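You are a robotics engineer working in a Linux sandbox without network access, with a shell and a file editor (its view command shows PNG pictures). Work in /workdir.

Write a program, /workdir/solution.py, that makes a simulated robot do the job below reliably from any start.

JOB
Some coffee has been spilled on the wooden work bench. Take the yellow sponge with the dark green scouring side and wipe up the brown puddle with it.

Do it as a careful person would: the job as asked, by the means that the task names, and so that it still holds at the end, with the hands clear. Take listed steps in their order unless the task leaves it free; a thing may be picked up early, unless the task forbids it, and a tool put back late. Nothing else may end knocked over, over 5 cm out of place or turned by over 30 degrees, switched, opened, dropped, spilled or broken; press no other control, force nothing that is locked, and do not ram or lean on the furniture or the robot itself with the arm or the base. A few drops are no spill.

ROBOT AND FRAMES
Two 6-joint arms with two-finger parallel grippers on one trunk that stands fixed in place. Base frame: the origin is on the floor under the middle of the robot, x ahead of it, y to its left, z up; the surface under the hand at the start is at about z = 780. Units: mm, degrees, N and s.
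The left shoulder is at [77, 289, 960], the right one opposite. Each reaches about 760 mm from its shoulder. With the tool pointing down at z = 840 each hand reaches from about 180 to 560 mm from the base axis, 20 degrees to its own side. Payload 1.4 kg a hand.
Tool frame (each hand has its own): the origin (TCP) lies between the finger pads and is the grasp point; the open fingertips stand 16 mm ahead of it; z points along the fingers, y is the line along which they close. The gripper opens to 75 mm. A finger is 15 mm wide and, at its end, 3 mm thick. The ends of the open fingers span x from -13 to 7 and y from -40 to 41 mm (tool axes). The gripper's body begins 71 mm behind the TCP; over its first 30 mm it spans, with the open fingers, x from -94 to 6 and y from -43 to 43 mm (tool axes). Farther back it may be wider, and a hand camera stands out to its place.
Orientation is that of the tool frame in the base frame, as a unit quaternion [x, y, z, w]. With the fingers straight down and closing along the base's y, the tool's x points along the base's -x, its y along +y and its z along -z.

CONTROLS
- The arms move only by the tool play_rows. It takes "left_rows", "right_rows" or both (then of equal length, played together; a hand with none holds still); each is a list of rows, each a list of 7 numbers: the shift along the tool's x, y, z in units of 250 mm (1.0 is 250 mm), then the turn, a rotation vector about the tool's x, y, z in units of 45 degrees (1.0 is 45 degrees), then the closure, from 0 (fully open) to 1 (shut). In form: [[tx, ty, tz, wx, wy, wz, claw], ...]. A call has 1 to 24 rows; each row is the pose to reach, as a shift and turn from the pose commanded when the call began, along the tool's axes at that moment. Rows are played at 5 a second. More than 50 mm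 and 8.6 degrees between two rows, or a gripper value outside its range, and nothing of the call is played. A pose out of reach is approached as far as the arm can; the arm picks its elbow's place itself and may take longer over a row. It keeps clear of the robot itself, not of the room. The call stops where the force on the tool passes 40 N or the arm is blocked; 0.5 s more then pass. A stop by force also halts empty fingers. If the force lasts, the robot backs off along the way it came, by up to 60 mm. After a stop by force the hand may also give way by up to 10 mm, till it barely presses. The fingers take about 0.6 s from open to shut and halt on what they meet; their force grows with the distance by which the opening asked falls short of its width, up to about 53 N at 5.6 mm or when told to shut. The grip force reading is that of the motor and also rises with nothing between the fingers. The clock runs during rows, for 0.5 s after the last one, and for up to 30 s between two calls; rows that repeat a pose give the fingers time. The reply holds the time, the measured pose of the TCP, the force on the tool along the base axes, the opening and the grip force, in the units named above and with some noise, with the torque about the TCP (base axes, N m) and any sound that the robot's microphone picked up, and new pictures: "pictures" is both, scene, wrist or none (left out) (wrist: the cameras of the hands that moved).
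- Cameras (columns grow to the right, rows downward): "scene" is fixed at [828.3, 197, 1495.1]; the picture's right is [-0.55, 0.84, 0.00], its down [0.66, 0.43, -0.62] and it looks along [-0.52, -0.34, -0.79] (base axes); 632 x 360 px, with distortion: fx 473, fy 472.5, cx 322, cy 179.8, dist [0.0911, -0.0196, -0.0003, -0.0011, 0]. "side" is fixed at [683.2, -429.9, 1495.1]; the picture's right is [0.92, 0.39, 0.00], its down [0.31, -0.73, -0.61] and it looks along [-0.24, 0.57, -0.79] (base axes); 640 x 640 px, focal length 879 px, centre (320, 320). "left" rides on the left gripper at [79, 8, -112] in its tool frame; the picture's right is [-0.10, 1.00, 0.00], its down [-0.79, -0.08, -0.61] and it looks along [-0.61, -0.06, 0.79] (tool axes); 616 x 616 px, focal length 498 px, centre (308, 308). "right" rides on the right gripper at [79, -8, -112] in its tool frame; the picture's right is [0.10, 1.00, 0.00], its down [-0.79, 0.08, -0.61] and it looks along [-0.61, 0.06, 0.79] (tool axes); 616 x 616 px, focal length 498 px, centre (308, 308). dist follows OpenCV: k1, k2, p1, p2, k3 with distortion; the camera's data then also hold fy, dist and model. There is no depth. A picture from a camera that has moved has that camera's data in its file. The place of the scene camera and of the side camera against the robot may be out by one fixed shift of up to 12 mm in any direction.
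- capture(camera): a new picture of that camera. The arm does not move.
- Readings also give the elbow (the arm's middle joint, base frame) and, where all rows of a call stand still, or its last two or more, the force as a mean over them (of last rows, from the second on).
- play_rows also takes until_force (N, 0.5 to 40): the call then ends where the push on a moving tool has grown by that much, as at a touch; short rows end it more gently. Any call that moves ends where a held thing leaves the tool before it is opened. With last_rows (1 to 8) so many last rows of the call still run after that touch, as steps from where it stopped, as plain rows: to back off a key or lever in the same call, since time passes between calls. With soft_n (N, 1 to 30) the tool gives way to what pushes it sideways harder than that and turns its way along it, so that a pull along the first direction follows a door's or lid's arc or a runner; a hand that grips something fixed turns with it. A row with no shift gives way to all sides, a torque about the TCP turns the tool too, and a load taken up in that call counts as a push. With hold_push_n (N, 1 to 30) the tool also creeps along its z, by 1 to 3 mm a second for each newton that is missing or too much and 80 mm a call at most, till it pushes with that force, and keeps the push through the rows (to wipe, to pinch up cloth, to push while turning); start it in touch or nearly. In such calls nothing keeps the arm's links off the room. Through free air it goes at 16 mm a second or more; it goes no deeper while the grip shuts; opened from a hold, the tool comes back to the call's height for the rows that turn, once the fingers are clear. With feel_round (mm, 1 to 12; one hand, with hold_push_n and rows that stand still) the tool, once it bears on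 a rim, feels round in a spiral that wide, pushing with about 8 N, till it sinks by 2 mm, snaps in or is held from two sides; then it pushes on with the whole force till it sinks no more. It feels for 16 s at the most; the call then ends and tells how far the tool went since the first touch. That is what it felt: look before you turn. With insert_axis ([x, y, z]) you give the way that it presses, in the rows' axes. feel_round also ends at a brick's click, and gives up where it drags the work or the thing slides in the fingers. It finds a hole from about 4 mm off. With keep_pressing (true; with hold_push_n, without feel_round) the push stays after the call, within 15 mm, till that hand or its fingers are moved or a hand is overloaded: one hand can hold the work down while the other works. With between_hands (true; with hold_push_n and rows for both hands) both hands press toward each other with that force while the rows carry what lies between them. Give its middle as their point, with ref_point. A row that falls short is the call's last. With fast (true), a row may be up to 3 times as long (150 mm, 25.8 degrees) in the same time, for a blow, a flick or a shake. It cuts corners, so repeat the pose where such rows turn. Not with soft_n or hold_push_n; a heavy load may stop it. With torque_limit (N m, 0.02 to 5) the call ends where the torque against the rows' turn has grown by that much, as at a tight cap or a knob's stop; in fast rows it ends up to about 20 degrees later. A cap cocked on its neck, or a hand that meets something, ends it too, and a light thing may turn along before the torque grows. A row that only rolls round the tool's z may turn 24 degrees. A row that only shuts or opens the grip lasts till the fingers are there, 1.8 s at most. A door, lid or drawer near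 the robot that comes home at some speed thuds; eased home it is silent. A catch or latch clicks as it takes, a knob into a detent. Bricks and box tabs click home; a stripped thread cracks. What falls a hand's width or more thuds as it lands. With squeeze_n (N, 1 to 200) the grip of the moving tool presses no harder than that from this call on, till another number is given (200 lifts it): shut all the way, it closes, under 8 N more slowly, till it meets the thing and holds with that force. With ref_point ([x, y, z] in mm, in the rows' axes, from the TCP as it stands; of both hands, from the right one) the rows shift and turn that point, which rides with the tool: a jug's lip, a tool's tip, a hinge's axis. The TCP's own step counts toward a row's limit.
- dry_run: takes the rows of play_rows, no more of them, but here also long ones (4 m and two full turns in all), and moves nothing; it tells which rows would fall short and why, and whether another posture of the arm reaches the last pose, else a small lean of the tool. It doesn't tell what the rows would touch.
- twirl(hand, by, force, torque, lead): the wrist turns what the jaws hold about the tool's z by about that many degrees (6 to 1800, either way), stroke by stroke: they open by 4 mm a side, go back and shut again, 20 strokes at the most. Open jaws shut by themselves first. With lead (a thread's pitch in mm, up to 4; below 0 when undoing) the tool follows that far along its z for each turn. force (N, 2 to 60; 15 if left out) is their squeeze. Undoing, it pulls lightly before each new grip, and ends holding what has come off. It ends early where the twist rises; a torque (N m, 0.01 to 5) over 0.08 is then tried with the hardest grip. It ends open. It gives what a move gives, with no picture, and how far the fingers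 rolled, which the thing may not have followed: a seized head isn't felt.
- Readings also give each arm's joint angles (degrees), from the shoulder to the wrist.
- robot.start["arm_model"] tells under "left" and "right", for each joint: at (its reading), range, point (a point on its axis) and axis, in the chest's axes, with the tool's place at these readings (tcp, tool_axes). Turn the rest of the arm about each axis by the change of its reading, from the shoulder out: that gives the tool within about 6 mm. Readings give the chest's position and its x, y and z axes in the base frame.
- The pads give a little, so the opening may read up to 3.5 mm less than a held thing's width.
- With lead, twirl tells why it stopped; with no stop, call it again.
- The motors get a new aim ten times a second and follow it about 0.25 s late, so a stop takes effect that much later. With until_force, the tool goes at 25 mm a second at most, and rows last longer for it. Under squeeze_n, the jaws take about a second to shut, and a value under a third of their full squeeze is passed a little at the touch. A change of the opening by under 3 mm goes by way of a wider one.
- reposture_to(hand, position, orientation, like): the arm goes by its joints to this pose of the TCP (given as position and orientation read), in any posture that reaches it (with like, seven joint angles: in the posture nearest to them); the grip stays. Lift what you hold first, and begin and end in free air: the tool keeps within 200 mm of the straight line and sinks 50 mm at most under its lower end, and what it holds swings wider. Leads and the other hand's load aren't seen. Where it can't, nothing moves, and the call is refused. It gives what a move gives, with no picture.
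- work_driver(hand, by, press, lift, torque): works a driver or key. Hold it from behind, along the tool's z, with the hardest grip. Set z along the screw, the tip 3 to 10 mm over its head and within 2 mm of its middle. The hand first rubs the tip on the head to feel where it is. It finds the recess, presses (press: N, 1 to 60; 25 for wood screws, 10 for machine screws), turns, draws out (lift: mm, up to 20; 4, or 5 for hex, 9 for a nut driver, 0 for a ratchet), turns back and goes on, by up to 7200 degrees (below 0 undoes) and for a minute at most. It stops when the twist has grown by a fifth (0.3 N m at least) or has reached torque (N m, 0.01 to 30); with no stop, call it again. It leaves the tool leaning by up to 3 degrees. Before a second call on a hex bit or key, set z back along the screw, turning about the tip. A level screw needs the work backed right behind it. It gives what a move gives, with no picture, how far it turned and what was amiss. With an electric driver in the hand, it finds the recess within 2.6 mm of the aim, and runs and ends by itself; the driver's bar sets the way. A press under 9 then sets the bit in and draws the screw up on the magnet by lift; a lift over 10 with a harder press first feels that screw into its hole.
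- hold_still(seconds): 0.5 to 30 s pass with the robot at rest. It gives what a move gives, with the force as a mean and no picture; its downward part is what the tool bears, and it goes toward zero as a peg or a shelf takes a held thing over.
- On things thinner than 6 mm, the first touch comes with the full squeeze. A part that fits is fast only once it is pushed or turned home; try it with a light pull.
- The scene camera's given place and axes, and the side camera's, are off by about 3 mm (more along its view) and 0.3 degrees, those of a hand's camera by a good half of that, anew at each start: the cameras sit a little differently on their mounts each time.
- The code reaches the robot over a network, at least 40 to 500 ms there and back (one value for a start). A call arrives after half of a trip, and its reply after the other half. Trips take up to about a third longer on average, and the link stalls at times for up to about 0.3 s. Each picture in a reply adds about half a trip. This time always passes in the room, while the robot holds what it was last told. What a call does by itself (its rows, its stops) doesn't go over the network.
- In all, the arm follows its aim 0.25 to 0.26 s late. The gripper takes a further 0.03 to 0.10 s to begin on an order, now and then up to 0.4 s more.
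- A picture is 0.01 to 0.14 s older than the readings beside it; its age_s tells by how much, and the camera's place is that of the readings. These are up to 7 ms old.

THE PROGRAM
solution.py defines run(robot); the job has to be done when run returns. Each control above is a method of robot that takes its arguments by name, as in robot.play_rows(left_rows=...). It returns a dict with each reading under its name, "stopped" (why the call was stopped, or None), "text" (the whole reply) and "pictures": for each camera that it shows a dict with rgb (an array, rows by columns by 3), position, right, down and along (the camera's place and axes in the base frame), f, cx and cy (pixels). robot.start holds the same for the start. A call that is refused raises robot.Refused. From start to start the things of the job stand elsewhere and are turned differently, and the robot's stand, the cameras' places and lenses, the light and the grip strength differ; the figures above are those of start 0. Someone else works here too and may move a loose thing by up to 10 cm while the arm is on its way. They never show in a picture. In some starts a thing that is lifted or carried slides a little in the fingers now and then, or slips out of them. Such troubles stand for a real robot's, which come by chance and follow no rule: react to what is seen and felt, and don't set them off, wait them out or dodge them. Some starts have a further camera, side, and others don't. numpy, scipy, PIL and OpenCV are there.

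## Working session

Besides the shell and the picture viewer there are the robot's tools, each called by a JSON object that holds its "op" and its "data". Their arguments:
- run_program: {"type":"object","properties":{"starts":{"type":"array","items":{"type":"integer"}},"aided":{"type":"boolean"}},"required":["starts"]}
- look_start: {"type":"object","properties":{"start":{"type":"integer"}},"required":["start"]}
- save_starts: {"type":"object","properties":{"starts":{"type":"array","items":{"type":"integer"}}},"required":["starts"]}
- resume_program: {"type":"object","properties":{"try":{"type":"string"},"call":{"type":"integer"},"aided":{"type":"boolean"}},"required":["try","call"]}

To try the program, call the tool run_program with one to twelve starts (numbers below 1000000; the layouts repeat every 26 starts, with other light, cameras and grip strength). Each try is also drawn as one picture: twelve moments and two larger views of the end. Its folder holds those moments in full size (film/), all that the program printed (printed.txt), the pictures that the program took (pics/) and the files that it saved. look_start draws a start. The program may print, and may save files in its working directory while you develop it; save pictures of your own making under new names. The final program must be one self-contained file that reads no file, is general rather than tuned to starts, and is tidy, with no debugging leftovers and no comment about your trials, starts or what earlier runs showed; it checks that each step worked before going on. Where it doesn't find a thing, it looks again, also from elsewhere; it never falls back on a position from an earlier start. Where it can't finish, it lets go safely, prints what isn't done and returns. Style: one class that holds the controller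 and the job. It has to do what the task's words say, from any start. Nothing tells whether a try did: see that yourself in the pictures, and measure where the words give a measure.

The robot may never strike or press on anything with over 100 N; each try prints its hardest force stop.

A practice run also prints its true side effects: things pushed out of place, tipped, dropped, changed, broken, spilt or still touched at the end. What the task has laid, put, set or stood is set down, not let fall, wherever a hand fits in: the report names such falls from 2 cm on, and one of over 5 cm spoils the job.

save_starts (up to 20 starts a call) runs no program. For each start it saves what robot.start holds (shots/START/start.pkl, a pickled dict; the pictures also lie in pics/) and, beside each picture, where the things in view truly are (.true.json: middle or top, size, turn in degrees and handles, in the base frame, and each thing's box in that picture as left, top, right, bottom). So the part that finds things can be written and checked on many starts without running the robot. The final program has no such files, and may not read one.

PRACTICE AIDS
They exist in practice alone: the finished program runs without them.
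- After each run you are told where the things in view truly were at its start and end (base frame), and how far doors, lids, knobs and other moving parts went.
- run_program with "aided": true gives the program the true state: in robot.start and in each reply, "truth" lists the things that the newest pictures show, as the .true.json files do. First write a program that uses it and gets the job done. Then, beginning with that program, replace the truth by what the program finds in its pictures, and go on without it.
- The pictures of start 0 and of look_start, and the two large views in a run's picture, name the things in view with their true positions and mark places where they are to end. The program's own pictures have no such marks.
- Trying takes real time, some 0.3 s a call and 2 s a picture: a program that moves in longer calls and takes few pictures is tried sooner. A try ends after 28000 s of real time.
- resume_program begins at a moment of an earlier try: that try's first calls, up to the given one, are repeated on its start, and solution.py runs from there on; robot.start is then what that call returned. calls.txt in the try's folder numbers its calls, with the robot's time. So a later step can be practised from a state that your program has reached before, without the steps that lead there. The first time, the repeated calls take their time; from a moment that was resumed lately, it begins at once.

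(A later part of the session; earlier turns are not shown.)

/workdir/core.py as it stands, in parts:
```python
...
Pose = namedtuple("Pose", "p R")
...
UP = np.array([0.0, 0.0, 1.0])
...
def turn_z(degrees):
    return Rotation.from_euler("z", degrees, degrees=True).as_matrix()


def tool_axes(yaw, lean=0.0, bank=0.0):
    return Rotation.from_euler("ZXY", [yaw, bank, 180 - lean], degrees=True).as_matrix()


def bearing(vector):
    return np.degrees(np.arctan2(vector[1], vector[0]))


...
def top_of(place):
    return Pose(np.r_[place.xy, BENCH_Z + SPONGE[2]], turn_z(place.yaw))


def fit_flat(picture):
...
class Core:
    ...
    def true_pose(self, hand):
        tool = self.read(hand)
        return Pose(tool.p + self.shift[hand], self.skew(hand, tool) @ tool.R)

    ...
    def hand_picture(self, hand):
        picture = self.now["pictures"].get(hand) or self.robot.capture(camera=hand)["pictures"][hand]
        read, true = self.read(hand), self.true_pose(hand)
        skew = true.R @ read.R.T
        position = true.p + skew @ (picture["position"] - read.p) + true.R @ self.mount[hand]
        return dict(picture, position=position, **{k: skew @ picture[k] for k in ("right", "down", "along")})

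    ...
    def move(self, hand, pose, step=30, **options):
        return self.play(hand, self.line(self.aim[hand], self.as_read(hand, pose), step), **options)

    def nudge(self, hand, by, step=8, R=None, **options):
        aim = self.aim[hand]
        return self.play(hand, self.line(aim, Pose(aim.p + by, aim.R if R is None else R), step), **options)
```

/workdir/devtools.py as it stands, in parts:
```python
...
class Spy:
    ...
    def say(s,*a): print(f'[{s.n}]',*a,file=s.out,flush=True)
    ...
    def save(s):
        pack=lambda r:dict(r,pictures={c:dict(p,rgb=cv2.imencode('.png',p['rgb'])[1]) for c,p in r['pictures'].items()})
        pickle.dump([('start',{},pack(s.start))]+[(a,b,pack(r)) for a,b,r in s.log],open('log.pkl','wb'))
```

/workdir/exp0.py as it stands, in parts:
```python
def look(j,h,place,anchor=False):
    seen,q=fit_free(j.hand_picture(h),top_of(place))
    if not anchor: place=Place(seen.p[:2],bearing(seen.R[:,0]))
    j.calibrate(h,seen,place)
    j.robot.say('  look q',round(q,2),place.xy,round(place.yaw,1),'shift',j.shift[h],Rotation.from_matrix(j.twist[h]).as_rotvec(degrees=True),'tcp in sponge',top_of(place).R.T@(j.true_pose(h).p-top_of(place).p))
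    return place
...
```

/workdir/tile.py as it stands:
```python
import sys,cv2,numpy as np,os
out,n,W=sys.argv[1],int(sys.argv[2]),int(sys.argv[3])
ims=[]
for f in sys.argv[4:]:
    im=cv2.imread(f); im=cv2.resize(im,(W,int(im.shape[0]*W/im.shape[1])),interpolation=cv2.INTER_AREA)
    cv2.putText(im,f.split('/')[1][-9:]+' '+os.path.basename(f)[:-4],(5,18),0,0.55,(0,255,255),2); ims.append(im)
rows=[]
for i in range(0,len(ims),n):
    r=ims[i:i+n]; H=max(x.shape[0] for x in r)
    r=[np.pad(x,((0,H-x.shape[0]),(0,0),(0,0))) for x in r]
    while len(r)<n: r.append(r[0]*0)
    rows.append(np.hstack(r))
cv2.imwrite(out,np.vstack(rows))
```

View /workdir/pics/t2.png

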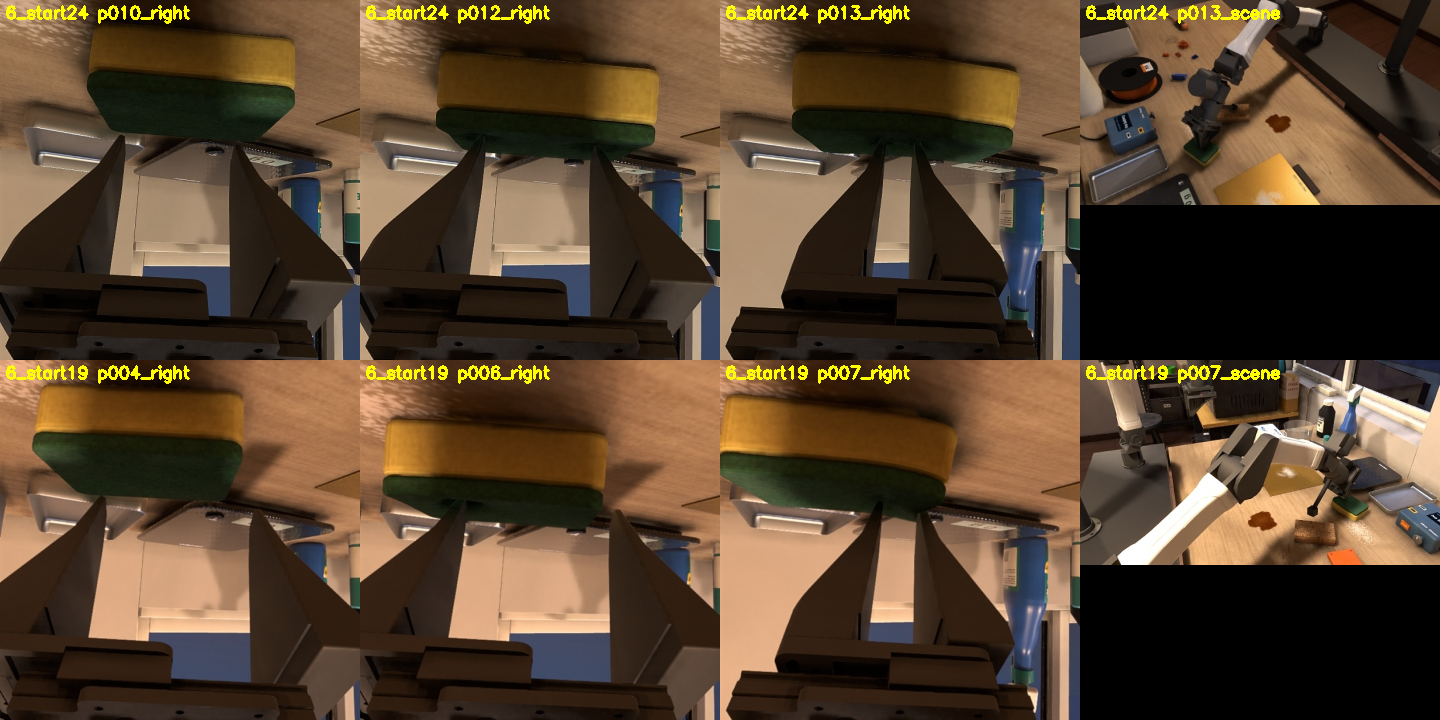

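```bash
cd /workdir; cat > exp2.py <<'E'
def run(robot):
    robot=Spy(robot); j=Core(robot); h='right'
    try:
        place,q=fit_flat(robot.start['pictures']['scene']); robot.say(place,q,j.mount)
        j.move('left',Pose(np.array([280,400,1000.]),tool_axes(0)),step=45)
        first=place.xy[1]>-82
        yaw=bearing(place.xy-j.base[h][:2]); R=tool_axes(yaw,42); A=turn_z(yaw)
        def goal(back,up): return Pose(top_of(place).p+A@[-back,0,up],R)
        j.move(h,goal(110,85),pictures='both'); place=look(j,h,place,True)
        j.gap[h]=50
        j.move(h,goal(30,35),pictures='wrist'); place=look(j,h,place)
        e=goal(14,30).p-j.true_pose(h).p
        j.nudge(h,e,pictures='wrist')
        j.nudge(h,-UP*(40 if first else 55),pictures='both'); robot.say(j.true_pose(h).p-top_of(place).p)
        for k in range(4):
            j.nudge(h,np.array([-25,15,0.]),R=turn_z(15)@j.aim[h].R,pictures='both'); robot.say(j.true_pose(h).p,bearing(-j.true_pose(h).R[:,0]),j.now['truth'][0],fit_flat(j.hand_picture(h)))
        j.nudge(h,UP*90,pictures='both'); robot.say(fit_flat(j.hand_picture(h)))
    finally: robot.save()
E
cat core.py devtools.py exp0.py exp2.py > solution.py
```

```text
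(no output)
```

{"op": "run_program", "data": {"starts": [24,19], "aided": true}}

```text
start 24: the program ran to its end; ended at 21 s after 10 calls; force stops 0; side effects: sponge was laid on the spill, not wiped over it; picture: runs/007_start24/film.png
truly, at the start (base frame, mm): sponge middle [671.0, -71.0, 796.0]; sanding block middle [525.0, -155.0, 795.0], turned -28.0 degrees; build plate middle [574.0, 166.0, 783.0], turned -90.0 degrees; printed cover middle [550.0, -280.0, 787.0], turned -98.0 degrees; resin gimbal plate middle [470.0, 386.0, 790.0], turned -70.0 degrees; printed bracket middle [525.0, -405.0, 793.0], turned -75.0 degrees; box of nitrile gloves middle [600.0, 396.0, 813.0], turned -90.0 degrees
truly, at the end (base frame, mm): sponge middle [565.0, -8.0, 796.0]; sanding block middle [525.0, -155.0, 795.0], turned -28.0 degrees; build plate middle [574.0, 166.0, 783.0], turned -90.0 degrees; bench scale tare button middle [764.0, 1.0, 799.0], slid to -0.0 (shut 0.0, open 2.0); printed cover middle [550.0, -280.0, 787.0], turned -98.0 degrees; resin gimbal plate middle [470.0, 386.0, 790.0], turned -70.0 degrees; charger start button middle [769.0, -224.0, 808.0], slid to -0.0 (shut 0.0, open 2.0); bench scale middle [850.0, 56.0, 789.0], turned -90.0 degrees; charger mode dial middle [760.0, -276.0, 808.0], turned to 0.0 degrees (shut 0.0, open 180.0); steel charging tray middle [870.0, -110.0, 791.0], turned -90.0 degrees; glue stick middle [790.0, 231.0, 828.0], turned -90.0 degrees; battery charger middle [830.0, -250.0, 807.0], turned -90.0 degrees; box of nitrile gloves middle [600.0, 396.0, 813.0], turned -90.0 degrees; printed bracket middle [525.0, -405.0, 793.0], turned -75.0 degrees; printed bracket middle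 [610.0, -450.0, 793.0], turned -35.0 degrees; spray bottle middle [910.0, 255.0, 915.0], turned -150.0 degrees
truly, parts that move: charger start button slides from 0 (shut) to 2 (open) mm: -0 at the start, -0 to -0 on the way, -0 at the end; bench scale tare button slides from 0 (shut) to 2 (open) mm: -0 at the start, -0 to -0 on the way, -0 at the end; charger mode dial turns from 0 (shut) to 180 (open) degrees: 0 at the start, 0 to 0 on the way, 0 at the end

start 19: the program ran to its end; ended at 19 s after 10 calls; force stops 0; side effects: sponge was laid on the spill, not wiped over it; picture: runs/007_start19/film.png
truly, at the start (base frame, mm): sponge middle [675.0, -92.0, 796.0]; sanding block middle [525.0, -155.0, 795.0], turned -28.0 degrees; build plate middle [574.0, 165.0, 783.0], turned -90.0 degrees; printed cover middle [550.0, -280.0, 787.0], turned -98.0 degrees; printed bracket middle [525.0, -405.0, 793.0], turned -75.0 degrees; box of nitrile gloves middle [600.0, 395.0, 813.0], turned -90.0 degrees
truly, at the end (base frame, mm): sponge middle [568.0, -28.0, 796.0]; sanding block middle [525.0, -155.0, 795.0], turned -28.0 degrees; bench scale tare button middle [764.0, 0.0, 799.0], slid to -0.0 (shut 0.0, open 2.0); build plate middle [574.0, 165.0, 783.0], turned -90.0 degrees; printed cover middle [550.0, -280.0, 787.0], turned -98.0 degrees; charger start button middle [769.0, -224.0, 808.0], slid to -0.0 (shut 0.0, open 2.0); resin gimbal plate middle [470.0, 385.0, 790.0], turned -70.0 degrees; charger mode dial middle [760.0, -276.0, 808.0], turned to 0.0 degrees (shut 0.0, open 180.0); bench scale middle [850.0, 55.0, 789.0], turned -90.0 degrees; steel charging tray middle [870.0, -110.0, 791.0], turned -90.0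 degrees; battery charger middle [830.0, -250.0, 807.0], turned -90.0 degrees; glue stick middle [790.0, 230.0, 828.0], turned -90.0 degrees; printed bracket middle [525.0, -405.0, 793.0], turned -75.0 degrees; box of nitrile gloves middle [600.0, 395.0, 813.0], turned -90.0 degrees
truly, parts that move: charger start button slides from 0 (shut) to 2 (open) mm: -0 at the start, -0 to -0 on the way, -0 at the end; bench scale tare button slides from 0 (shut) to 2 (open) mm: -0 at the start, -0 to -0 on the way, -0 at the end; charger mode dial turns from 0 (shut) to 180 (open) degrees: 0 at the start, 0 to 0 on the way, 0 at the end
```

```bash
cd /workdir; cat runs/007_*/dbg.txt | sed "s/'corners.*top_z/top/; s/np.float64//g"; R=runs/007_start24; Q=runs/007_start19; python3 tile.py pics/t2.png 4 360 $R/p00[579]_right.jpg $R/p010_scene.jpg $Q/p00[579]_right.jpg $Q/p010_scene.jpg
```

```text
[0] Place(xy=array([686.9, -92. ]), yaw=(-66.67050818733401)) 1.0 {'left': array([-0.1, -1. , -0.2]), 'right': array([ 1.1, -0.9,  0.9])}
[1] l 7 t 2.1 [279.3, 400.5, 999.7] F [-3.8, -1.8, -2.1] gap 75.0 0.0 
[2] r 10 t 4.7 [579.1, -127.7, 899.5] F [-9.7, -2.8, -0.7] gap 75.3 0.0  ([675.0, -92.0, 796.0], 812.0)
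[2]   look q 0.92 [686.9 -92. ] -66.7 shift [ 8.  -1.4 -4.7] [-0.8  2.  -0.6] tcp in sponge [  -5.5 -106.2   82.8]
[3] r 3 t 6.1 [651.0, -100.0, 857.3] F [-11.3, -2.8, -0.3] gap 50.1 0.2  ([675.0, -92.0, 796.0], 812.0)
[3]   look q 0.92 [683.7 -90.8] -66.4 shift [ 8.3 -1.3 -5.9] [-0.9  2.5 -0.6] tcp in sponge [ -0.2 -26.5  39.4]
[4] r 2 t 7.2 [662.2, -95.6, 847.4] F [-7.9, -2.6, 0.1] gap 50.1 0.2  ([675.0, -92.0, 796.0], 812.0)
[5] r 7 t 9.3 [673.3, -91.2, 826.8] F [0.7, -0.1, 7.5] gap 50.1 0.0  ([681.0, -90.0, 796.0], 815.0)
[5] [-2.1 -1.6  8.9]
[6] r 4 t 10.8 [668.1, -85.7, 826.3] F [6.3, 0.9, 5.1] gap 50.1 0.0  ([682.0, -86.0, 796.0], 814.0)
[6] [676.4 -87.  820.4] 34.040508258855624 {'name': 'sponge', 'centre': [682.0, -86.0, 796.0], top': 814.0} (Place(xy=array([690.6, -77.7]), yaw=(-48.19634148661239)), (0.4666666666666667))
[7] r 4 t 12.4 [652.5, -69.8, 828.0] F [9.3, 0.4, 3.5] gap 50.1 0.0  ([669.0, -66.0, 796.0], 816.0)
[7] [660.8 -71.1 822.1] 51.66867552208669 {'name': 'sponge', 'centre': [669.0, -66.0, 796.0], top': 816.0} (Place(xy=array([674.1, -64.5]), yaw=(-36.59753265342845)), (0.34946236559139787))
[8] r 4 t 14.0 [630.1, -53.0, 827.2] F [-2.2, -3.3, 4.3] gap 50.1 0.0  ([646.0, -46.0, 798.0], 822.0)
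[8] [638.4 -54.3 821.3] 68.67273449272062 {'name': 'sponge', 'centre': [646.0, -46.0, 798.0], top': 822.0} (Place(xy=array([651.2, -50.1]), yaw=(-22.456080338813848)), (0.20359281437125748))
[9] r 4 t 15.6 [599.3, -33.0, 827.8] F [0.0, -1.7, 4.7] gap 49.7 0.1  ([610.0, -24.0, 797.0], 818.0)
[9] [607.6 -34.3 821.9] 84.34676965994586 {'name': 'sponge', 'centre': [610.0, -24.0, 797.0], top': 818.0} (Place(xy=array([617.5, -24.7]), yaw=(-6.327248156439893)), (0.30357142857142855))
[10] r 12 t 18.8 [561.2, -38.0, 863.9] F [-1.9, -1.6, -3.8] gap 49.9 0.0  ([568.0, -28.0, 796.0], 812.0)
[10] (Place(xy=array([575.7, -22.8]), yaw=(-7.420859170295103)), (0.7792207792207793))
[0] Place(xy=array([669.6, -80.6]), yaw=(-68.84047332662658)) 1.0 {'left': array([1.7, 0.4, 1.4]), 'right': array([ 0.4, -0.3,  0.3])}
[1] l 7 t 2.2 [279.7, 399.6, 999.8] F [0.0, -0.7, -1.3] gap 74.8 0.1 
[2] r 10 t 4.9 [562.2, -119.5, 899.7] F [-9.1, -2.8, -0.6] gap 75.1 0.1  ([671.0, -71.0, 796.0], 812.0)
[2]   look q 0.96 [669.6 -80.6] -68.8 shift [-3.8 -7.   5.3] [-1.1 -0.2  0.6] tcp in sponge [   2.7 -120.2   93. ]
[3] r 4 t 6.7 [645.8, -85.7, 846.9] F [-12.6, -3.7, -0.1] gap 50.4 0.1  ([671.0, -71.0, 796.0], 812.0)
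[3]   look q 0.98 [668.1 -78.5] -69.0 shift [-3.8 -7.1  3. ] [-1.  -0.3  0.6] tcp in sponge [  4.1 -29.5  37.9]
[4] r 3 t 8.2 [659.6, -76.1, 839.2] F [-9.7, -4.7, 0.4] gap 50.4 0.1  ([671.0, -71.0, 796.0], 812.0)
[5] r 5 t 10.1 [666.7, -72.8, 821.8] F [0.1, -0.2, 5.0] gap 50.4 0.1  ([675.0, -70.0, 796.0], 813.0)
[5] [-5.2 -1.5 12.8]
[6] r 4 t 11.9 [659.5, -63.9, 820.0] F [9.2, 1.1, 2.9] gap 50.4 0.1  ([673.0, -62.0, 796.0], 812.0)
[6] [655.7 -71.  823. ] 35.792565339640774 {'name': 'sponge', 'centre': [673.0, -62.0, 796.0], top': 812.0} (Place(xy=array([665. , -64.9]), yaw=(-54.158413197292006)), (0.5644171779141104))
[7] r 4 t 13.9 [639.3, -48.0, 820.2] F [9.1, 1.8, 2.1] gap 50.4 0.1  ([652.0, -42.0, 797.0], 816.0)
[7] [635.5 -55.1 823.2] 52.13492818008243 {'name': 'sponge', 'centre': [652.0, -42.0, 797.0], top': 816.0} (Place(xy=array([644.4, -50.9]), yaw=(-40.69387473128837)), (0.3619631901840491))
[8] r 4 t 15.7 [616.2, -31.4, 820.5] F [2.7, -1.1, 1.5] gap 50.4 0.0  ([628.0, -23.0, 797.0], 817.0)
[8] [612.4 -38.5 823.5] 69.57383057026308 {'name': 'sponge', 'centre': [628.0, -23.0, 797.0], top': 817.0} (Place(xy=array([620.8, -30.1]), yaw=(-24.581868572465936)), (0.35294117647058826))
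[9] r 4 t 17.6 [584.0, -13.3, 822.4] F [-9.2, -3.9, 2.9] gap 49.9 0.1  ([592.0, -3.0, 797.0], 816.0)
[9] [580.2 -20.4 825.4] 84.27310534509515 {'name': 'sponge', 'centre': [592.0, -3.0, 797.0], top': 816.0} (Place(xy=array([585.2,  -9.9]), yaw=(-7.604656416290197)), (0.4491017964071856))
[10] r 12 t 21.1 [558.5, -17.4, 871.2] F [5.9, 1.2, -1.9] gap 50.2 0.1  ([565.0, -8.0, 796.0], 812.0)
[10] (Place(xy=array([558.8, -11.6]), yaw=(-9.589334399512978)), (0.6385542168674698))
```

View /workdir/pics/t2.png

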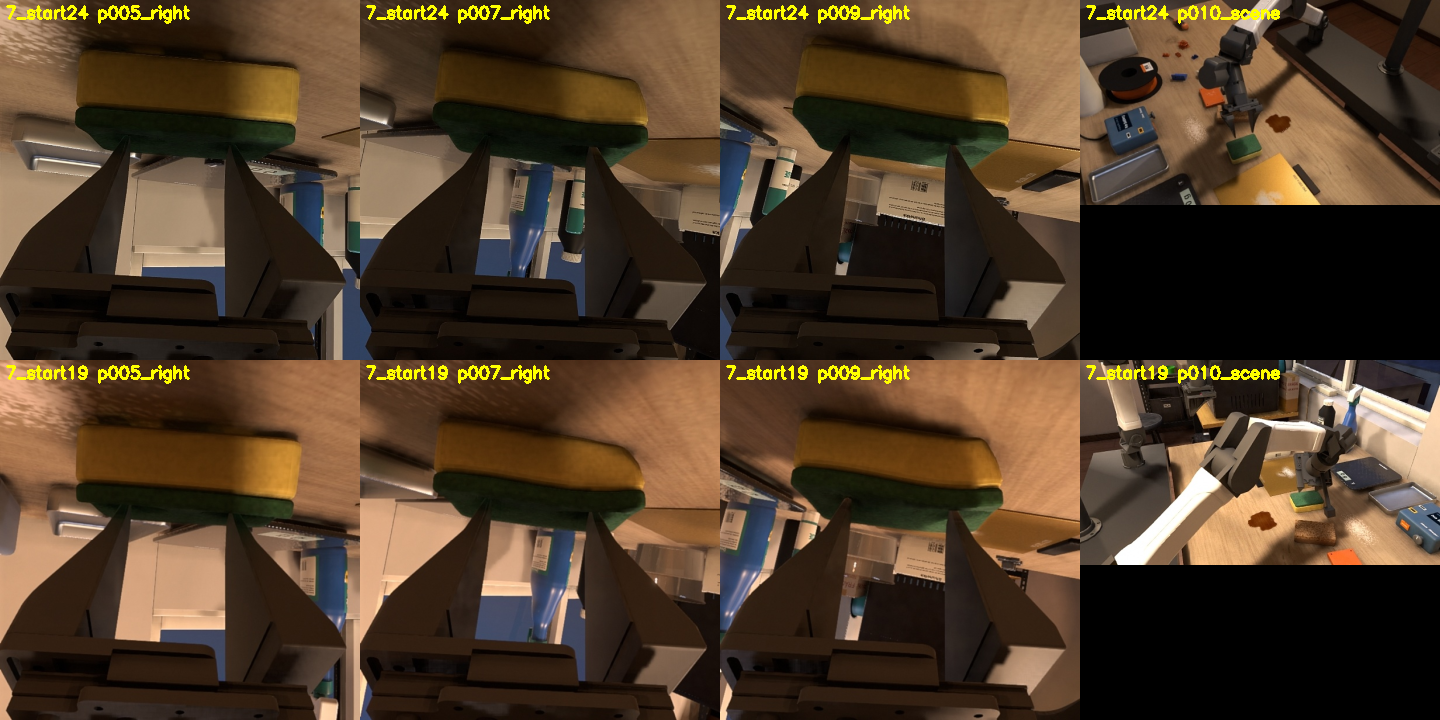

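```bash
cd /workdir && ls && cat core.py
```

```text
cal.py
cal2.py
core.py
devbase.py
devtools.py
exp0.py
exp1.py
exp2.py
fing.py
geo.py
kin.py
m2.py
mont.py
pics
pud0.py
runs
shots
solution.py
start0
summ.py
tile.py
vis0.py
"""Take the sponge, wipe up the coffee puddle with it and lay it down again."""
from collections import namedtuple

import cv2
import numpy as np
from scipy import ndimage
from scipy.optimize import least_squares
from scipy.spatial.transform import Rotation

Pose = namedtuple("Pose", "p R")
Place = namedtuple("Place", "xy yaw")

SIDE = {"left": 1, "right": -1}
UP = np.array([0.0, 0.0, 1.0])
BENCH_Z = 780.0
FULL_GAP = 75.0
SPONGE = np.array([94.8, 64.1, 32.0])
PAD_THICKNESS, PAD_CORNER, PAD_BEVEL = 6.6, 8.4, 1.6
FINGER_EDGES = np.array([[[-5.3, 37.5, 14.3], [-15.3, 37.5, 3.1]],
                         [[7.5, 39.5, 13.2], [4.2, 45.3, -3.5]]])


def turn_z(degrees):
    return Rotation.from_euler("z", degrees, degrees=True).as_matrix()


def tool_axes(yaw, lean=0.0, bank=0.0):
    return Rotation.from_euler("ZXY", [yaw, bank, 180 - lean], degrees=True).as_matrix()


def bearing(vector):
    return np.degrees(np.arctan2(vector[1], vector[0]))


def wrap(angle, period=360):
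    return (angle + period / 2) % period - period / 2


def project(picture, points):
    rays = np.asarray(points, float) - picture["position"]
    depth = np.maximum(rays @ picture["along"], 1.0)
    x = np.clip(rays @ picture["right"] / depth, -1.5, 1.5)
    y = np.clip(rays @ picture["down"] / depth, -1.5, 1.5)
    k1, k2, p1, p2, k3 = picture.get("dist", np.zeros(5))
    r2 = x * x + y * y
    gain = 1 + r2 * (k1 + r2 * (k2 + r2 * k3))
    u = x * gain + 2 * p1 * x * y + p2 * (r2 + 2 * x * x)
    v = y * gain + 2 * p2 * x * y + p1 * (r2 + 2 * y * y)
    return np.stack([picture["f"] * u + picture["cx"],
                     picture.get("fy", picture["f"]) * v + picture["cy"]], -1) - 0.5


def cast(picture, pixels, z):
    lens = np.array([[picture["f"], 0, picture["cx"]],
                     [0, picture.get("fy", picture["f"]), picture["cy"]], [0, 0, 1]])
    flat = cv2.undistortPoints(np.asarray(pixels, float).reshape(-1, 1, 2) + 0.5, lens,
                               np.array(picture.get("dist", np.zeros(5)), float))[:, 0]
    rays = flat @ np.array([picture["right"], picture["down"]]) + picture["along"]
    return picture["position"] + rays * (z - picture["position"][2]) / np.minimum(rays[:, 2:], -1e-3)


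def inside(picture, pixels, border=0):
    rows, columns = picture["rgb"].shape[:2]
    return np.all((pixels >= border) & (pixels <= np.array([columns, rows]) - 1 - border), -1)


def against_wood(picture):
    x, y = np.mgrid[250:750:6, -350:250:6].reshape(2, -1)
    pixels = project(picture, np.c_[x, y, np.full(len(x), BENCH_Z)])
    u, v = pixels[inside(picture, pixels)].astype(int).T
    rgb = picture["rgb"].astype(np.float32) + 1
    colours = rgb[v, u]
    red, yellow = np.log(colours[:, :2] / colours[:, 1:]).T
    colours = colours[(red > 0.05) & (red < 0.75) & (yellow > 0.15) & (yellow < 0.8) & (colours[:, 0] > 70)]
    return rgb / (np.median(colours, 0) if len(colours) > 30 else np.float32([160, 115, 75]))


def pad_model():
    points = []
    for inset, z in ((0, -PAD_THICKNESS), (0, -PAD_BEVEL), (0.3 * PAD_BEVEL, -0.3 * PAD_BEVEL), (PAD_BEVEL, 0)):
        for quarter, signs in enumerate(((1, 1), (-1, 1), (-1, -1), (1, -1))):
            for angle in np.radians(np.linspace(0, 90, 5) + 90 * quarter):
                arc = (PAD_CORNER - inset) * np.array([np.cos(angle), np.sin(angle)])
                points.append([*((SPONGE[:2] / 2 - PAD_CORNER) * signs + arc), z])
    return np.array(points)


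PAD = pad_model()


def green_mask(colours):
    r, g, b = cv2.split(cv2.GaussianBlur(colours, (0, 0), 1.0))
    mask = ((g - r) > 0.2 * (g + r + 0.02)) & (g > 0.75 * b)
    return cv2.morphologyEx(mask.astype(np.uint8), cv2.MORPH_OPEN, np.ones((3, 3)))


def pad_outline(picture):
    colours = against_wood(picture)
    contours, _ = cv2.findContours(green_mask(colours), cv2.RETR_EXTERNAL, cv2.CHAIN_APPROX_NONE)
    contour = max(contours, key=cv2.contourArea, default=None)
    if contour is None or cv2.contourArea(contour) < 200:
        return None
    edge = ndimage.gaussian_filter1d(contour[:, 0].astype(float), 2, axis=0, mode="wrap")
    normal = (np.roll(edge, -4, 0) - np.roll(edge, 4, 0))[:, ::-1] * [-1, 1]
    normal /= np.linalg.norm(normal, axis=1, keepdims=True) + 1e-9
    probes = edge[:, None] + normal[:, None] * np.arange(-4, 4.1, 0.5)[:, None]
    redness = cv2.GaussianBlur(colours[..., 0] - 0.6 * colours[..., 1], (0, 0), 0.8)
    profile = ndimage.map_coordinates(redness, [probes[..., 1], probes[..., 0]], order=1, mode="nearest")
    inner = profile[:, :2].mean(1, keepdims=True)
    rise = profile[:, -2:].mean(1, keepdims=True) - inner
    keep = inside(picture, edge, 5) & (rise[:, 0] > 0.03)
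    share = np.clip((profile - inner) / np.maximum(rise, 1e-3), 0, 1).mean(1, keepdims=True)
    edge = (edge + normal * (0.5 - share) * 8.5)[keep]
    return edge[::max(1, len(edge) // 150)] if len(edge) > 40 else None


def outside_pad(picture, pose, pixels):
    corners = project(picture, PAD @ pose.R.T + pose.p)
    hull = corners[cv2.convexHull(corners.astype(np.float32), returnPoints=False)[:, 0]]
    normal = (np.roll(hull, -1, 0) - hull)[:, ::-1] * [1, -1]
    normal /= np.linalg.norm(normal, axis=1, keepdims=True) + 1e-12
    return (pixels @ normal.T - (hull * normal).sum(1)).max(1)


def top_of(place):
    return Pose(np.r_[place.xy, BENCH_Z + SPONGE[2]], turn_z(place.yaw))


def fit_flat(picture):
    edge = pad_outline(picture)
    if edge is None:
        return None
    middle = cast(picture, edge, BENCH_Z + SPONGE[2]).mean(0)[:2]
    fits = [least_squares(lambda v: outside_pad(picture, top_of(Place(v[:2], v[2])), edge),
                          [*middle, yaw], loss="cauchy", max_nfev=40) for yaw in (-60, 1, 60)]
    fit = min(fits, key=lambda f: f.cost)
    return Place(fit.x[:2], wrap(fit.x[2], 180)), np.mean(np.abs(fit.fun) < 1.5)


def fit_free(picture, guess):
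    edge = pad_outline(picture)
    if edge is None:
        return None

    def pose(v):
        return Pose(guess.p + v[:3], Rotation.from_euler("zxy", v[3:], degrees=True).as_matrix() @ guess.R)

    def misfit(v, stiff):
        return np.r_[outside_pad(picture, pose(v), edge), stiff * v[4:]]
    fit = least_squares(misfit, np.zeros(6), args=(10,), max_nfev=30)
    fit = least_squares(misfit, fit.x, args=(0.1,), loss="cauchy", max_nfev=40)
    return pose(fit.x), np.mean(np.abs(fit.fun) < 1.0)


class Core:
    def __init__(self, robot):
        self.robot = robot
        self.now = robot.start
        self.aim = {hand: self.read(hand) for hand in SIDE}
        self.gap = dict.fromkeys(SIDE, FULL_GAP)
        self.shift = {hand: np.zeros(3) for hand in SIDE}
        self.twist = {hand: np.eye(3) for hand in SIDE}
        self.base = {h: np.array([60, 300 * s, 960.]) for h, s in SIDE.items()}
        self.mount = {hand: self.find_mount(hand) for hand in SIDE}

    def read(self, hand):
        return Pose(np.array(self.now[hand + "_position"], float),
                    Rotation.from_quat(self.now[hand + "_orientation"]).as_matrix())

    def find_mount(self, hand):
        picture, tool = self.now["pictures"][hand], self.read(hand)
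        shade = cv2.GaussianBlur(np.log(picture["rgb"][..., 0].astype(np.float32) + 8), (0, 0), 1.2)
        trials = np.mgrid[-6:6.1:0.25, -6:6.1:0.25].reshape(2, -1).T
        shifts = trials @ np.array([picture["right"], picture["down"]])
        score = 0
        for start, end in np.r_[FINGER_EDGES, FINGER_EDGES * [1, -1, 1]]:
            u, v = project(picture, np.linspace(start, end, 14) @ tool.R.T + tool.p - shifts[:, None]).T
            left, right = (ndimage.map_coordinates(shade, [v, u + du], order=1) for du in (-1.5, 1.5))
            score += np.tanh(np.abs(left - right)).mean(0)
        return tool.R.T @ shifts[score.argmax()]

    def skew(self, hand, pose):
        swing = turn_z(bearing(pose.p - pose.R @ [44, 0, 166] - self.base[hand]))
        return swing @ self.twist[hand] @ swing.T

    def true_pose(self, hand):
        tool = self.read(hand)
        return Pose(tool.p + self.shift[hand], self.skew(hand, tool) @ tool.R)

    def as_read(self, hand, pose):
        return Pose(pose.p - self.shift[hand], self.skew(hand, pose).T @ pose.R)

    def hand_picture(self, hand):
        picture = self.now["pictures"].get(hand) or self.robot.capture(camera=hand)["pictures"][hand]
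        read, true = self.read(hand), self.true_pose(hand)
        skew = true.R @ read.R.T
        position = true.p + skew @ (picture["position"] - read.p) + true.R @ self.mount[hand]
        return dict(picture, position=position, **{k: skew @ picture[k] for k in ("right", "down", "along")})

    def calibrate(self, hand, seen, place):
        top, read, true = top_of(place), self.read(hand), self.true_pose(hand)
        fix = top.R @ seen.R.T
        swing = turn_z(bearing(read.p - read.R @ [44, 0, 166] - self.base[hand]))
        self.shift[hand] = top.p + fix @ (true.p - seen.p) - read.p
        self.twist[hand] = swing.T @ fix @ true.R @ read.R.T @ swing

    def play(self, hand, poses, pictures="none", **options):
        for first in range(0, len(poses), 24):
            part, aim = poses[first:first + 24], self.aim[hand]
            rows = [np.r_[aim.R.T @ (p - aim.p) / 250, Rotation.from_matrix(aim.R.T @ R).as_rotvec(degrees=True) / 45,
                          1 - self.gap[hand] / FULL_GAP].tolist() for p, R in part]
            self.now = self.robot.play_rows(**{hand + "_rows": rows}, **options,
                                            pictures=pictures if first + 24 >= len(poses) else "none")
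            if self.now["stopped"] or "out of reach" in self.now["text"]:
                self.aim[hand] = self.read(hand)
                return False
            self.aim[hand] = part[-1]
        return True

    def line(self, start, end, step):
        turn = Rotation.from_matrix(start.R.T @ end.R).as_rotvec(degrees=True)
        count = int(np.ceil(max(np.linalg.norm(end.p - start.p) / step, np.linalg.norm(turn) / min(7, step / 2), 0.5)))
        return [Pose(start.p + t * (end.p - start.p), start.R @ Rotation.from_rotvec(t * turn, degrees=True).as_matrix())
                for t in np.arange(1, count + 1) / count]

    def move(self, hand, pose, step=30, **options):
        return self.play(hand, self.line(self.aim[hand], self.as_read(hand, pose), step), **options)

    def nudge(self, hand, by, step=8, R=None, **options):
        aim = self.aim[hand]
        return self.play(hand, self.line(aim, Pose(aim.p + by, aim.R if R is None else R), step), **options)
```

```bash
cd /workdir && cat devtools.py exp0.py exp1.py exp2.py kin.py geo.py tile.py
```

```text
import pickle, sys
np.set_printoptions(precision=1,suppress=True,linewidth=200)
class Spy:
    def __init__(s,robot):
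        s._r=robot; s.start=robot.start; s.Refused=robot.Refused; s.log=[]; s.out=open('dbg.txt','w'); s.n=0
    def say(s,*a): print(f'[{s.n}]',*a,file=s.out,flush=True)
    def __getattr__(s,name):
        def f(**kw):
            r=getattr(s._r,name)(**kw); s.n+=1
            s.log.append((name,kw,r))
            for c,p in r['pictures'].items(): cv2.imwrite(f'p{s.n:03d}_{c}.jpg',p['rgb'][:,:,::-1])
            if name=='play_rows':
                h='left' if 'left_rows' in kw else 'right'
                t=[(x['centre'],x['top_z']) for x in r.get('truth',[]) if x['name']=='sponge'] if r['pictures'] else ''
                s.say(h[0],len(kw[h+'_rows']),'t',r['time'],r[h+'_position'],'F',r[h+'_force'],'gap',r[h+'_finger_gap'],r[h+'_grip_force'],r['stopped'] or '',*[v for k,v in r.items() if 'reach' in k or 'sound' in k or 'heard' in k],*t)
            return r
        return f
    def save(s):
        pack=lambda r:dict(r,pictures={c:dict(p,rgb=cv2.imencode('.png',p['rgb'])[1]) for c,p in r['pictures'].items()})
        pickle.dump([('start',{},pack(s.start))]+[(a,b,pack(r)) for a,b,r in s.log],open('log.pkl','wb'))

def look(j,h,place,anchor=False):
    seen,q=fit_free(j.hand_picture(h),top_of(place))
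    if not anchor: place=Place(seen.p[:2],bearing(seen.R[:,0]))
    j.calibrate(h,seen,place)
    j.robot.say('  look q',round(q,2),place.xy,round(place.yaw,1),'shift',j.shift[h],Rotation.from_matrix(j.twist[h]).as_rotvec(degrees=True),'tcp in sponge',top_of(place).R.T@(j.true_pose(h).p-top_of(place).p))
    return place
def grasp(j,h,place,lean,gap,z=-7):
    def goal(back,up): 
        t=top_of(place); return Pose(t.p+t.R@[-back,0,up],tool_axes(place.yaw,lean))
    j.move(h,goal(110,85),pictures='both'); place=look(j,h,place,True)
    j.move(h,goal(25,50),pictures='wrist'); place=look(j,h,place)
    for k in range(5):
        g=goal(3,32); e=g.p-j.true_pose(h).p
        if abs(e@g.R[:,1])<1.5 and np.linalg.norm(e)<7: break
        j.nudge(h,e,R=j.as_read(h,g).R,pictures='wrist'); place=look(j,h,place)
    for k in range(3):
        e=(goal(3,z).p-j.true_pose(h).p)*UP
        if e[2]>-1.5: break
        j.nudge(h,e,pictures='wrist')
    s,t=j.shift[h],j.twist[h]; look(j,h,place); j.shift[h],j.twist[h]=s,t
    for g in np.arange(62,gap-1,-4):
        j.gap[h]=g; j.play(h,[j.aim[h]]*2,pictures='both' if g<gap+3 else 'none')
    return place

def look(j,h,place,anchor=False):
    seen,q=fit_free(j.hand_picture(h),top_of(place))
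    if not anchor: place=Place(seen.p[:2],bearing(seen.R[:,0]))
    j.calibrate(h,seen,place)
    j.robot.say('  look q',round(q,2),place.xy,round(place.yaw,1),'shift',j.shift[h],Rotation.from_matrix(j.twist[h]).as_rotvec(degrees=True),'tcp in sponge',top_of(place).R.T@(j.true_pose(h).p-top_of(place).p))
    return place
def grasp(j,h,place,lean,gap,z=-7):
    def goal(back,up): 
        t=top_of(place); return Pose(t.p+t.R@[-back,0,up],tool_axes(place.yaw,lean))
    j.move(h,goal(110,85),pictures='both'); place=look(j,h,place,True)
    j.move(h,goal(25,50),pictures='wrist'); place=look(j,h,place)
    for k in range(5):
        g=goal(3,32); e=g.p-j.true_pose(h).p
        if abs(e@g.R[:,1])<1.5 and np.linalg.norm(e)<7: break
        j.nudge(h,e,R=j.as_read(h,g).R,pictures='wrist'); place=look(j,h,place)
    for k in range(3):
        e=(goal(3,z).p-j.true_pose(h).p)*UP
        if e[2]>-1.5: break
        j.nudge(h,e,pictures='wrist')
    s,t=j.shift[h],j.twist[h]; look(j,h,place); j.shift[h],j.twist[h]=s,t
    for g in np.arange(62,gap-1,-4):
        j.gap[h]=g; j.play(h,[j.aim[h]]*2,pictures='both' if g<gap+3 else 'none')
    return place
def run(robot):
    robot=Spy(robot); j=Core(robot); h='right'
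    try:
        place,q=fit_flat(robot.start['pictures']['scene']); robot.say(place,q,j.mount)
        b=[t for t in robot.start['truth'] if t['name']=='build plate'][0]['centre']
        pud=np.array({531:[408,-45],447:[356,-97]}[int(b[0])]); gap={531:50,447:42}[int(b[0])]
        j.move('left',Pose(np.array([280,400,1000.]),tool_axes(0)),step=45)
        place=grasp(j,h,place,33,gap)
        g=j.true_pose(h); robot.say('grip at',g.p)
        j.move(h,Pose(g.p+UP*45,g.R),step=12,pictures='both')
        A=turn_z(place.yaw); at=lambda x,y,z:Pose(np.r_[pud,g.p[2]]+A@[x,y,z],g.R)
        j.move(h,at(-70,20,35),pictures='both')
        j.move(h,at(-70,20,-12),step=10,pictures='both'); robot.say(j.true_pose(h).p-g.p)
        for x,y in ((-40,20),(-10,20),(15,20),(-60,20),(-60,-20),(15,-20),(-60,-20)):
            j.move(h,at(x,y,-12),step=8,pictures='both'); robot.say(j.true_pose(h).p-at(x,y,0).p)
            robot.capture(camera='side')
        j.move(h,at(-60,-20,45),step=12,pictures='both')
        j.move(h,at(-20,-190,45),pictures='both')
        j.move(h,at(-20,-190,-6),step=10)
        j.gap[h]=75; j.play(h,[j.aim[h]]*2,pictures='wrist')
        j.move(h,at(-20,-190,70),step=12)
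        j.move(h,Pose(np.r_[pud,880],tool_axes(0)),pictures='both'); robot.capture(camera='side')
    finally: robot.save()
def run(robot):
    robot=Spy(robot); j=Core(robot); h='right'
    try:
        place,q=fit_flat(robot.start['pictures']['scene']); robot.say(place,q,j.mount)
        j.move('left',Pose(np.array([280,400,1000.]),tool_axes(0)),step=45)
        first=place.xy[1]>-82
        yaw=bearing(place.xy-j.base[h][:2]); R=tool_axes(yaw,42); A=turn_z(yaw)
        def goal(back,up): return Pose(top_of(place).p+A@[-back,0,up],R)
        j.move(h,goal(110,85),pictures='both'); place=look(j,h,place,True)
        j.gap[h]=50
        j.move(h,goal(30,35),pictures='wrist'); place=look(j,h,place)
        e=goal(14,30).p-j.true_pose(h).p
        j.nudge(h,e,pictures='wrist')
        j.nudge(h,-UP*(40 if first else 55),pictures='both'); robot.say(j.true_pose(h).p-top_of(place).p)
        for k in range(4):
            j.nudge(h,np.array([-25,15,0.]),R=turn_z(15)@j.aim[h].R,pictures='both'); robot.say(j.true_pose(h).p,bearing(-j.true_pose(h).R[:,0]),j.now['truth'][0],fit_flat(j.hand_picture(h)))
        j.nudge(h,UP*90,pictures='both'); robot.say(fit_flat(j.hand_picture(h)))
    finally: robot.save()
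import numpy as np
from scipy.spatial.transform import Rotation as Rot
class Arm:
    def __init__(s,m,chest):
        s.at=np.array(m['at']); s.rng=np.array(m['range']); s.pt=np.array(m['point'])+chest; s.ax=np.array(m['axis'])
        s.tcp=np.array(m['tcp'])+chest; s.R=np.array(m['tool_axes']).T
    def fk(s,q):
        R=np.eye(3); t=np.zeros(3); P=[];A=[]
        for i in range(7):
            P.append(R@s.pt[i]+t);A.append(R@s.ax[i])
            r=Rot.from_rotvec(s.ax[i]*np.radians(q[i]-s.at[i])).as_matrix()
            t=t+R@(s.pt[i]-r@s.pt[i]); R=R@r
        return R@s.tcp+t,R@s.R,np.array(P),np.array(A)
def ik(hand,p,R):
    """closed form: returns joint angles (deg) and the stretch (mm)"""
    sg=1 if hand=='left' else -1
    b=np.array([60,300*sg,960.])
    w=p-166.3*R[:,2]-44*R[:,0]-b
    az=np.arctan2(w[1],w[0]); er=np.array([np.cos(az),np.sin(az),0]); n=np.array([-er[1],er[0],0])
    z=R[:,2]; zp=z-(z@n)*n; zp/=np.linalg.norm(zp)
    w5=w-74*zp; r=w5@er-20; h=w5[2]; D=np.hypot(r,h)
    a,c=264.,252.2
    g=np.arccos(np.clip((D*D-a*a-c*c)/(2*a*c),-1,1))
    up=np.arctan2(h,r)+np.arctan2(c*np.sin(g),a+c*np.cos(g))
    q2=90-np.degrees(up); q4=np.degrees(g)+13.76
    pitch=np.degrees(np.arctan2(zp@er,-zp[2]))
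    q5=180-pitch-q2-q4
    q6=90+sg*np.degrees(np.arcsin(z@n))
    a6=np.cross(zp,n)
    x0=-a6; y0=np.cross(z,x0)
    q7=-sg*np.degrees(np.arctan2(R[:,0]@y0,R[:,0]@x0))
    return np.array([-sg*np.degrees(az),q2,0,q4,q5,q6,q7]),D
DOWN=np.diag([-1.,1,-1])
def tool(yaw,lean,roll=0):
    return Rot.from_euler('ZXY',[yaw,roll,-lean],degrees=True).as_matrix()@DOWN
import numpy as np, cv2
def project(p, P):
    P=np.asarray(P,float)-p['position']
    z=P@p['along']; x=P@p['right']/z; y=P@p['down']/z
    if 'dist' in p:
        k1,k2,p1,p2,k3=p['dist']; r=x*x+y*y; g=1+k1*r+k2*r*r+k3*r**3
        x,y=x*g+2*p1*x*y+p2*(r+2*x*x), y*g+p1*(r+2*y*y)+2*p2*x*y
    return np.stack([p['f']*x+p['cx'],p.get('fy',p['f'])*y+p['cy']],-1)
def ortho(p,z,x0=250,x1=850,y0=-350,y1=300,res=1.):
    X,Y=np.meshgrid(np.arange(x1,x0,-res),np.arange(y1,y0,-res),indexing='ij')
    uv=project(p,np.stack([X,Y,X*0+z],-1)).astype(np.float32)-0.5
    return cv2.remap(p['rgb'],uv[...,0],uv[...,1],cv2.INTER_LINEAR)
import sys,cv2,numpy as np,os
out,n,W=sys.argv[1],int(sys.argv[2]),int(sys.argv[3])
ims=[]
for f in sys.argv[4:]:
    im=cv2.imread(f); im=cv2.resize(im,(W,int(im.shape[0]*W/im.shape[1])),interpolation=cv2.INTER_AREA)
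    cv2.putText(im,f.split('/')[1][-9:]+' '+os.path.basename(f)[:-4],(5,18),0,0.55,(0,255,255),2); ims.append(im)
rows=[]
for i in range(0,len(ims),n):
    r=ims[i:i+n]; H=max(x.shape[0] for x in r)
    r=[np.pad(x,((0,H-x.shape[0]),(0,0),(0,0))) for x in r]
    while len(r)<n: r.append(r[0]*0)
    rows.append(np.hstack(r))
cv2.imwrite(out,np.vstack(rows))
```

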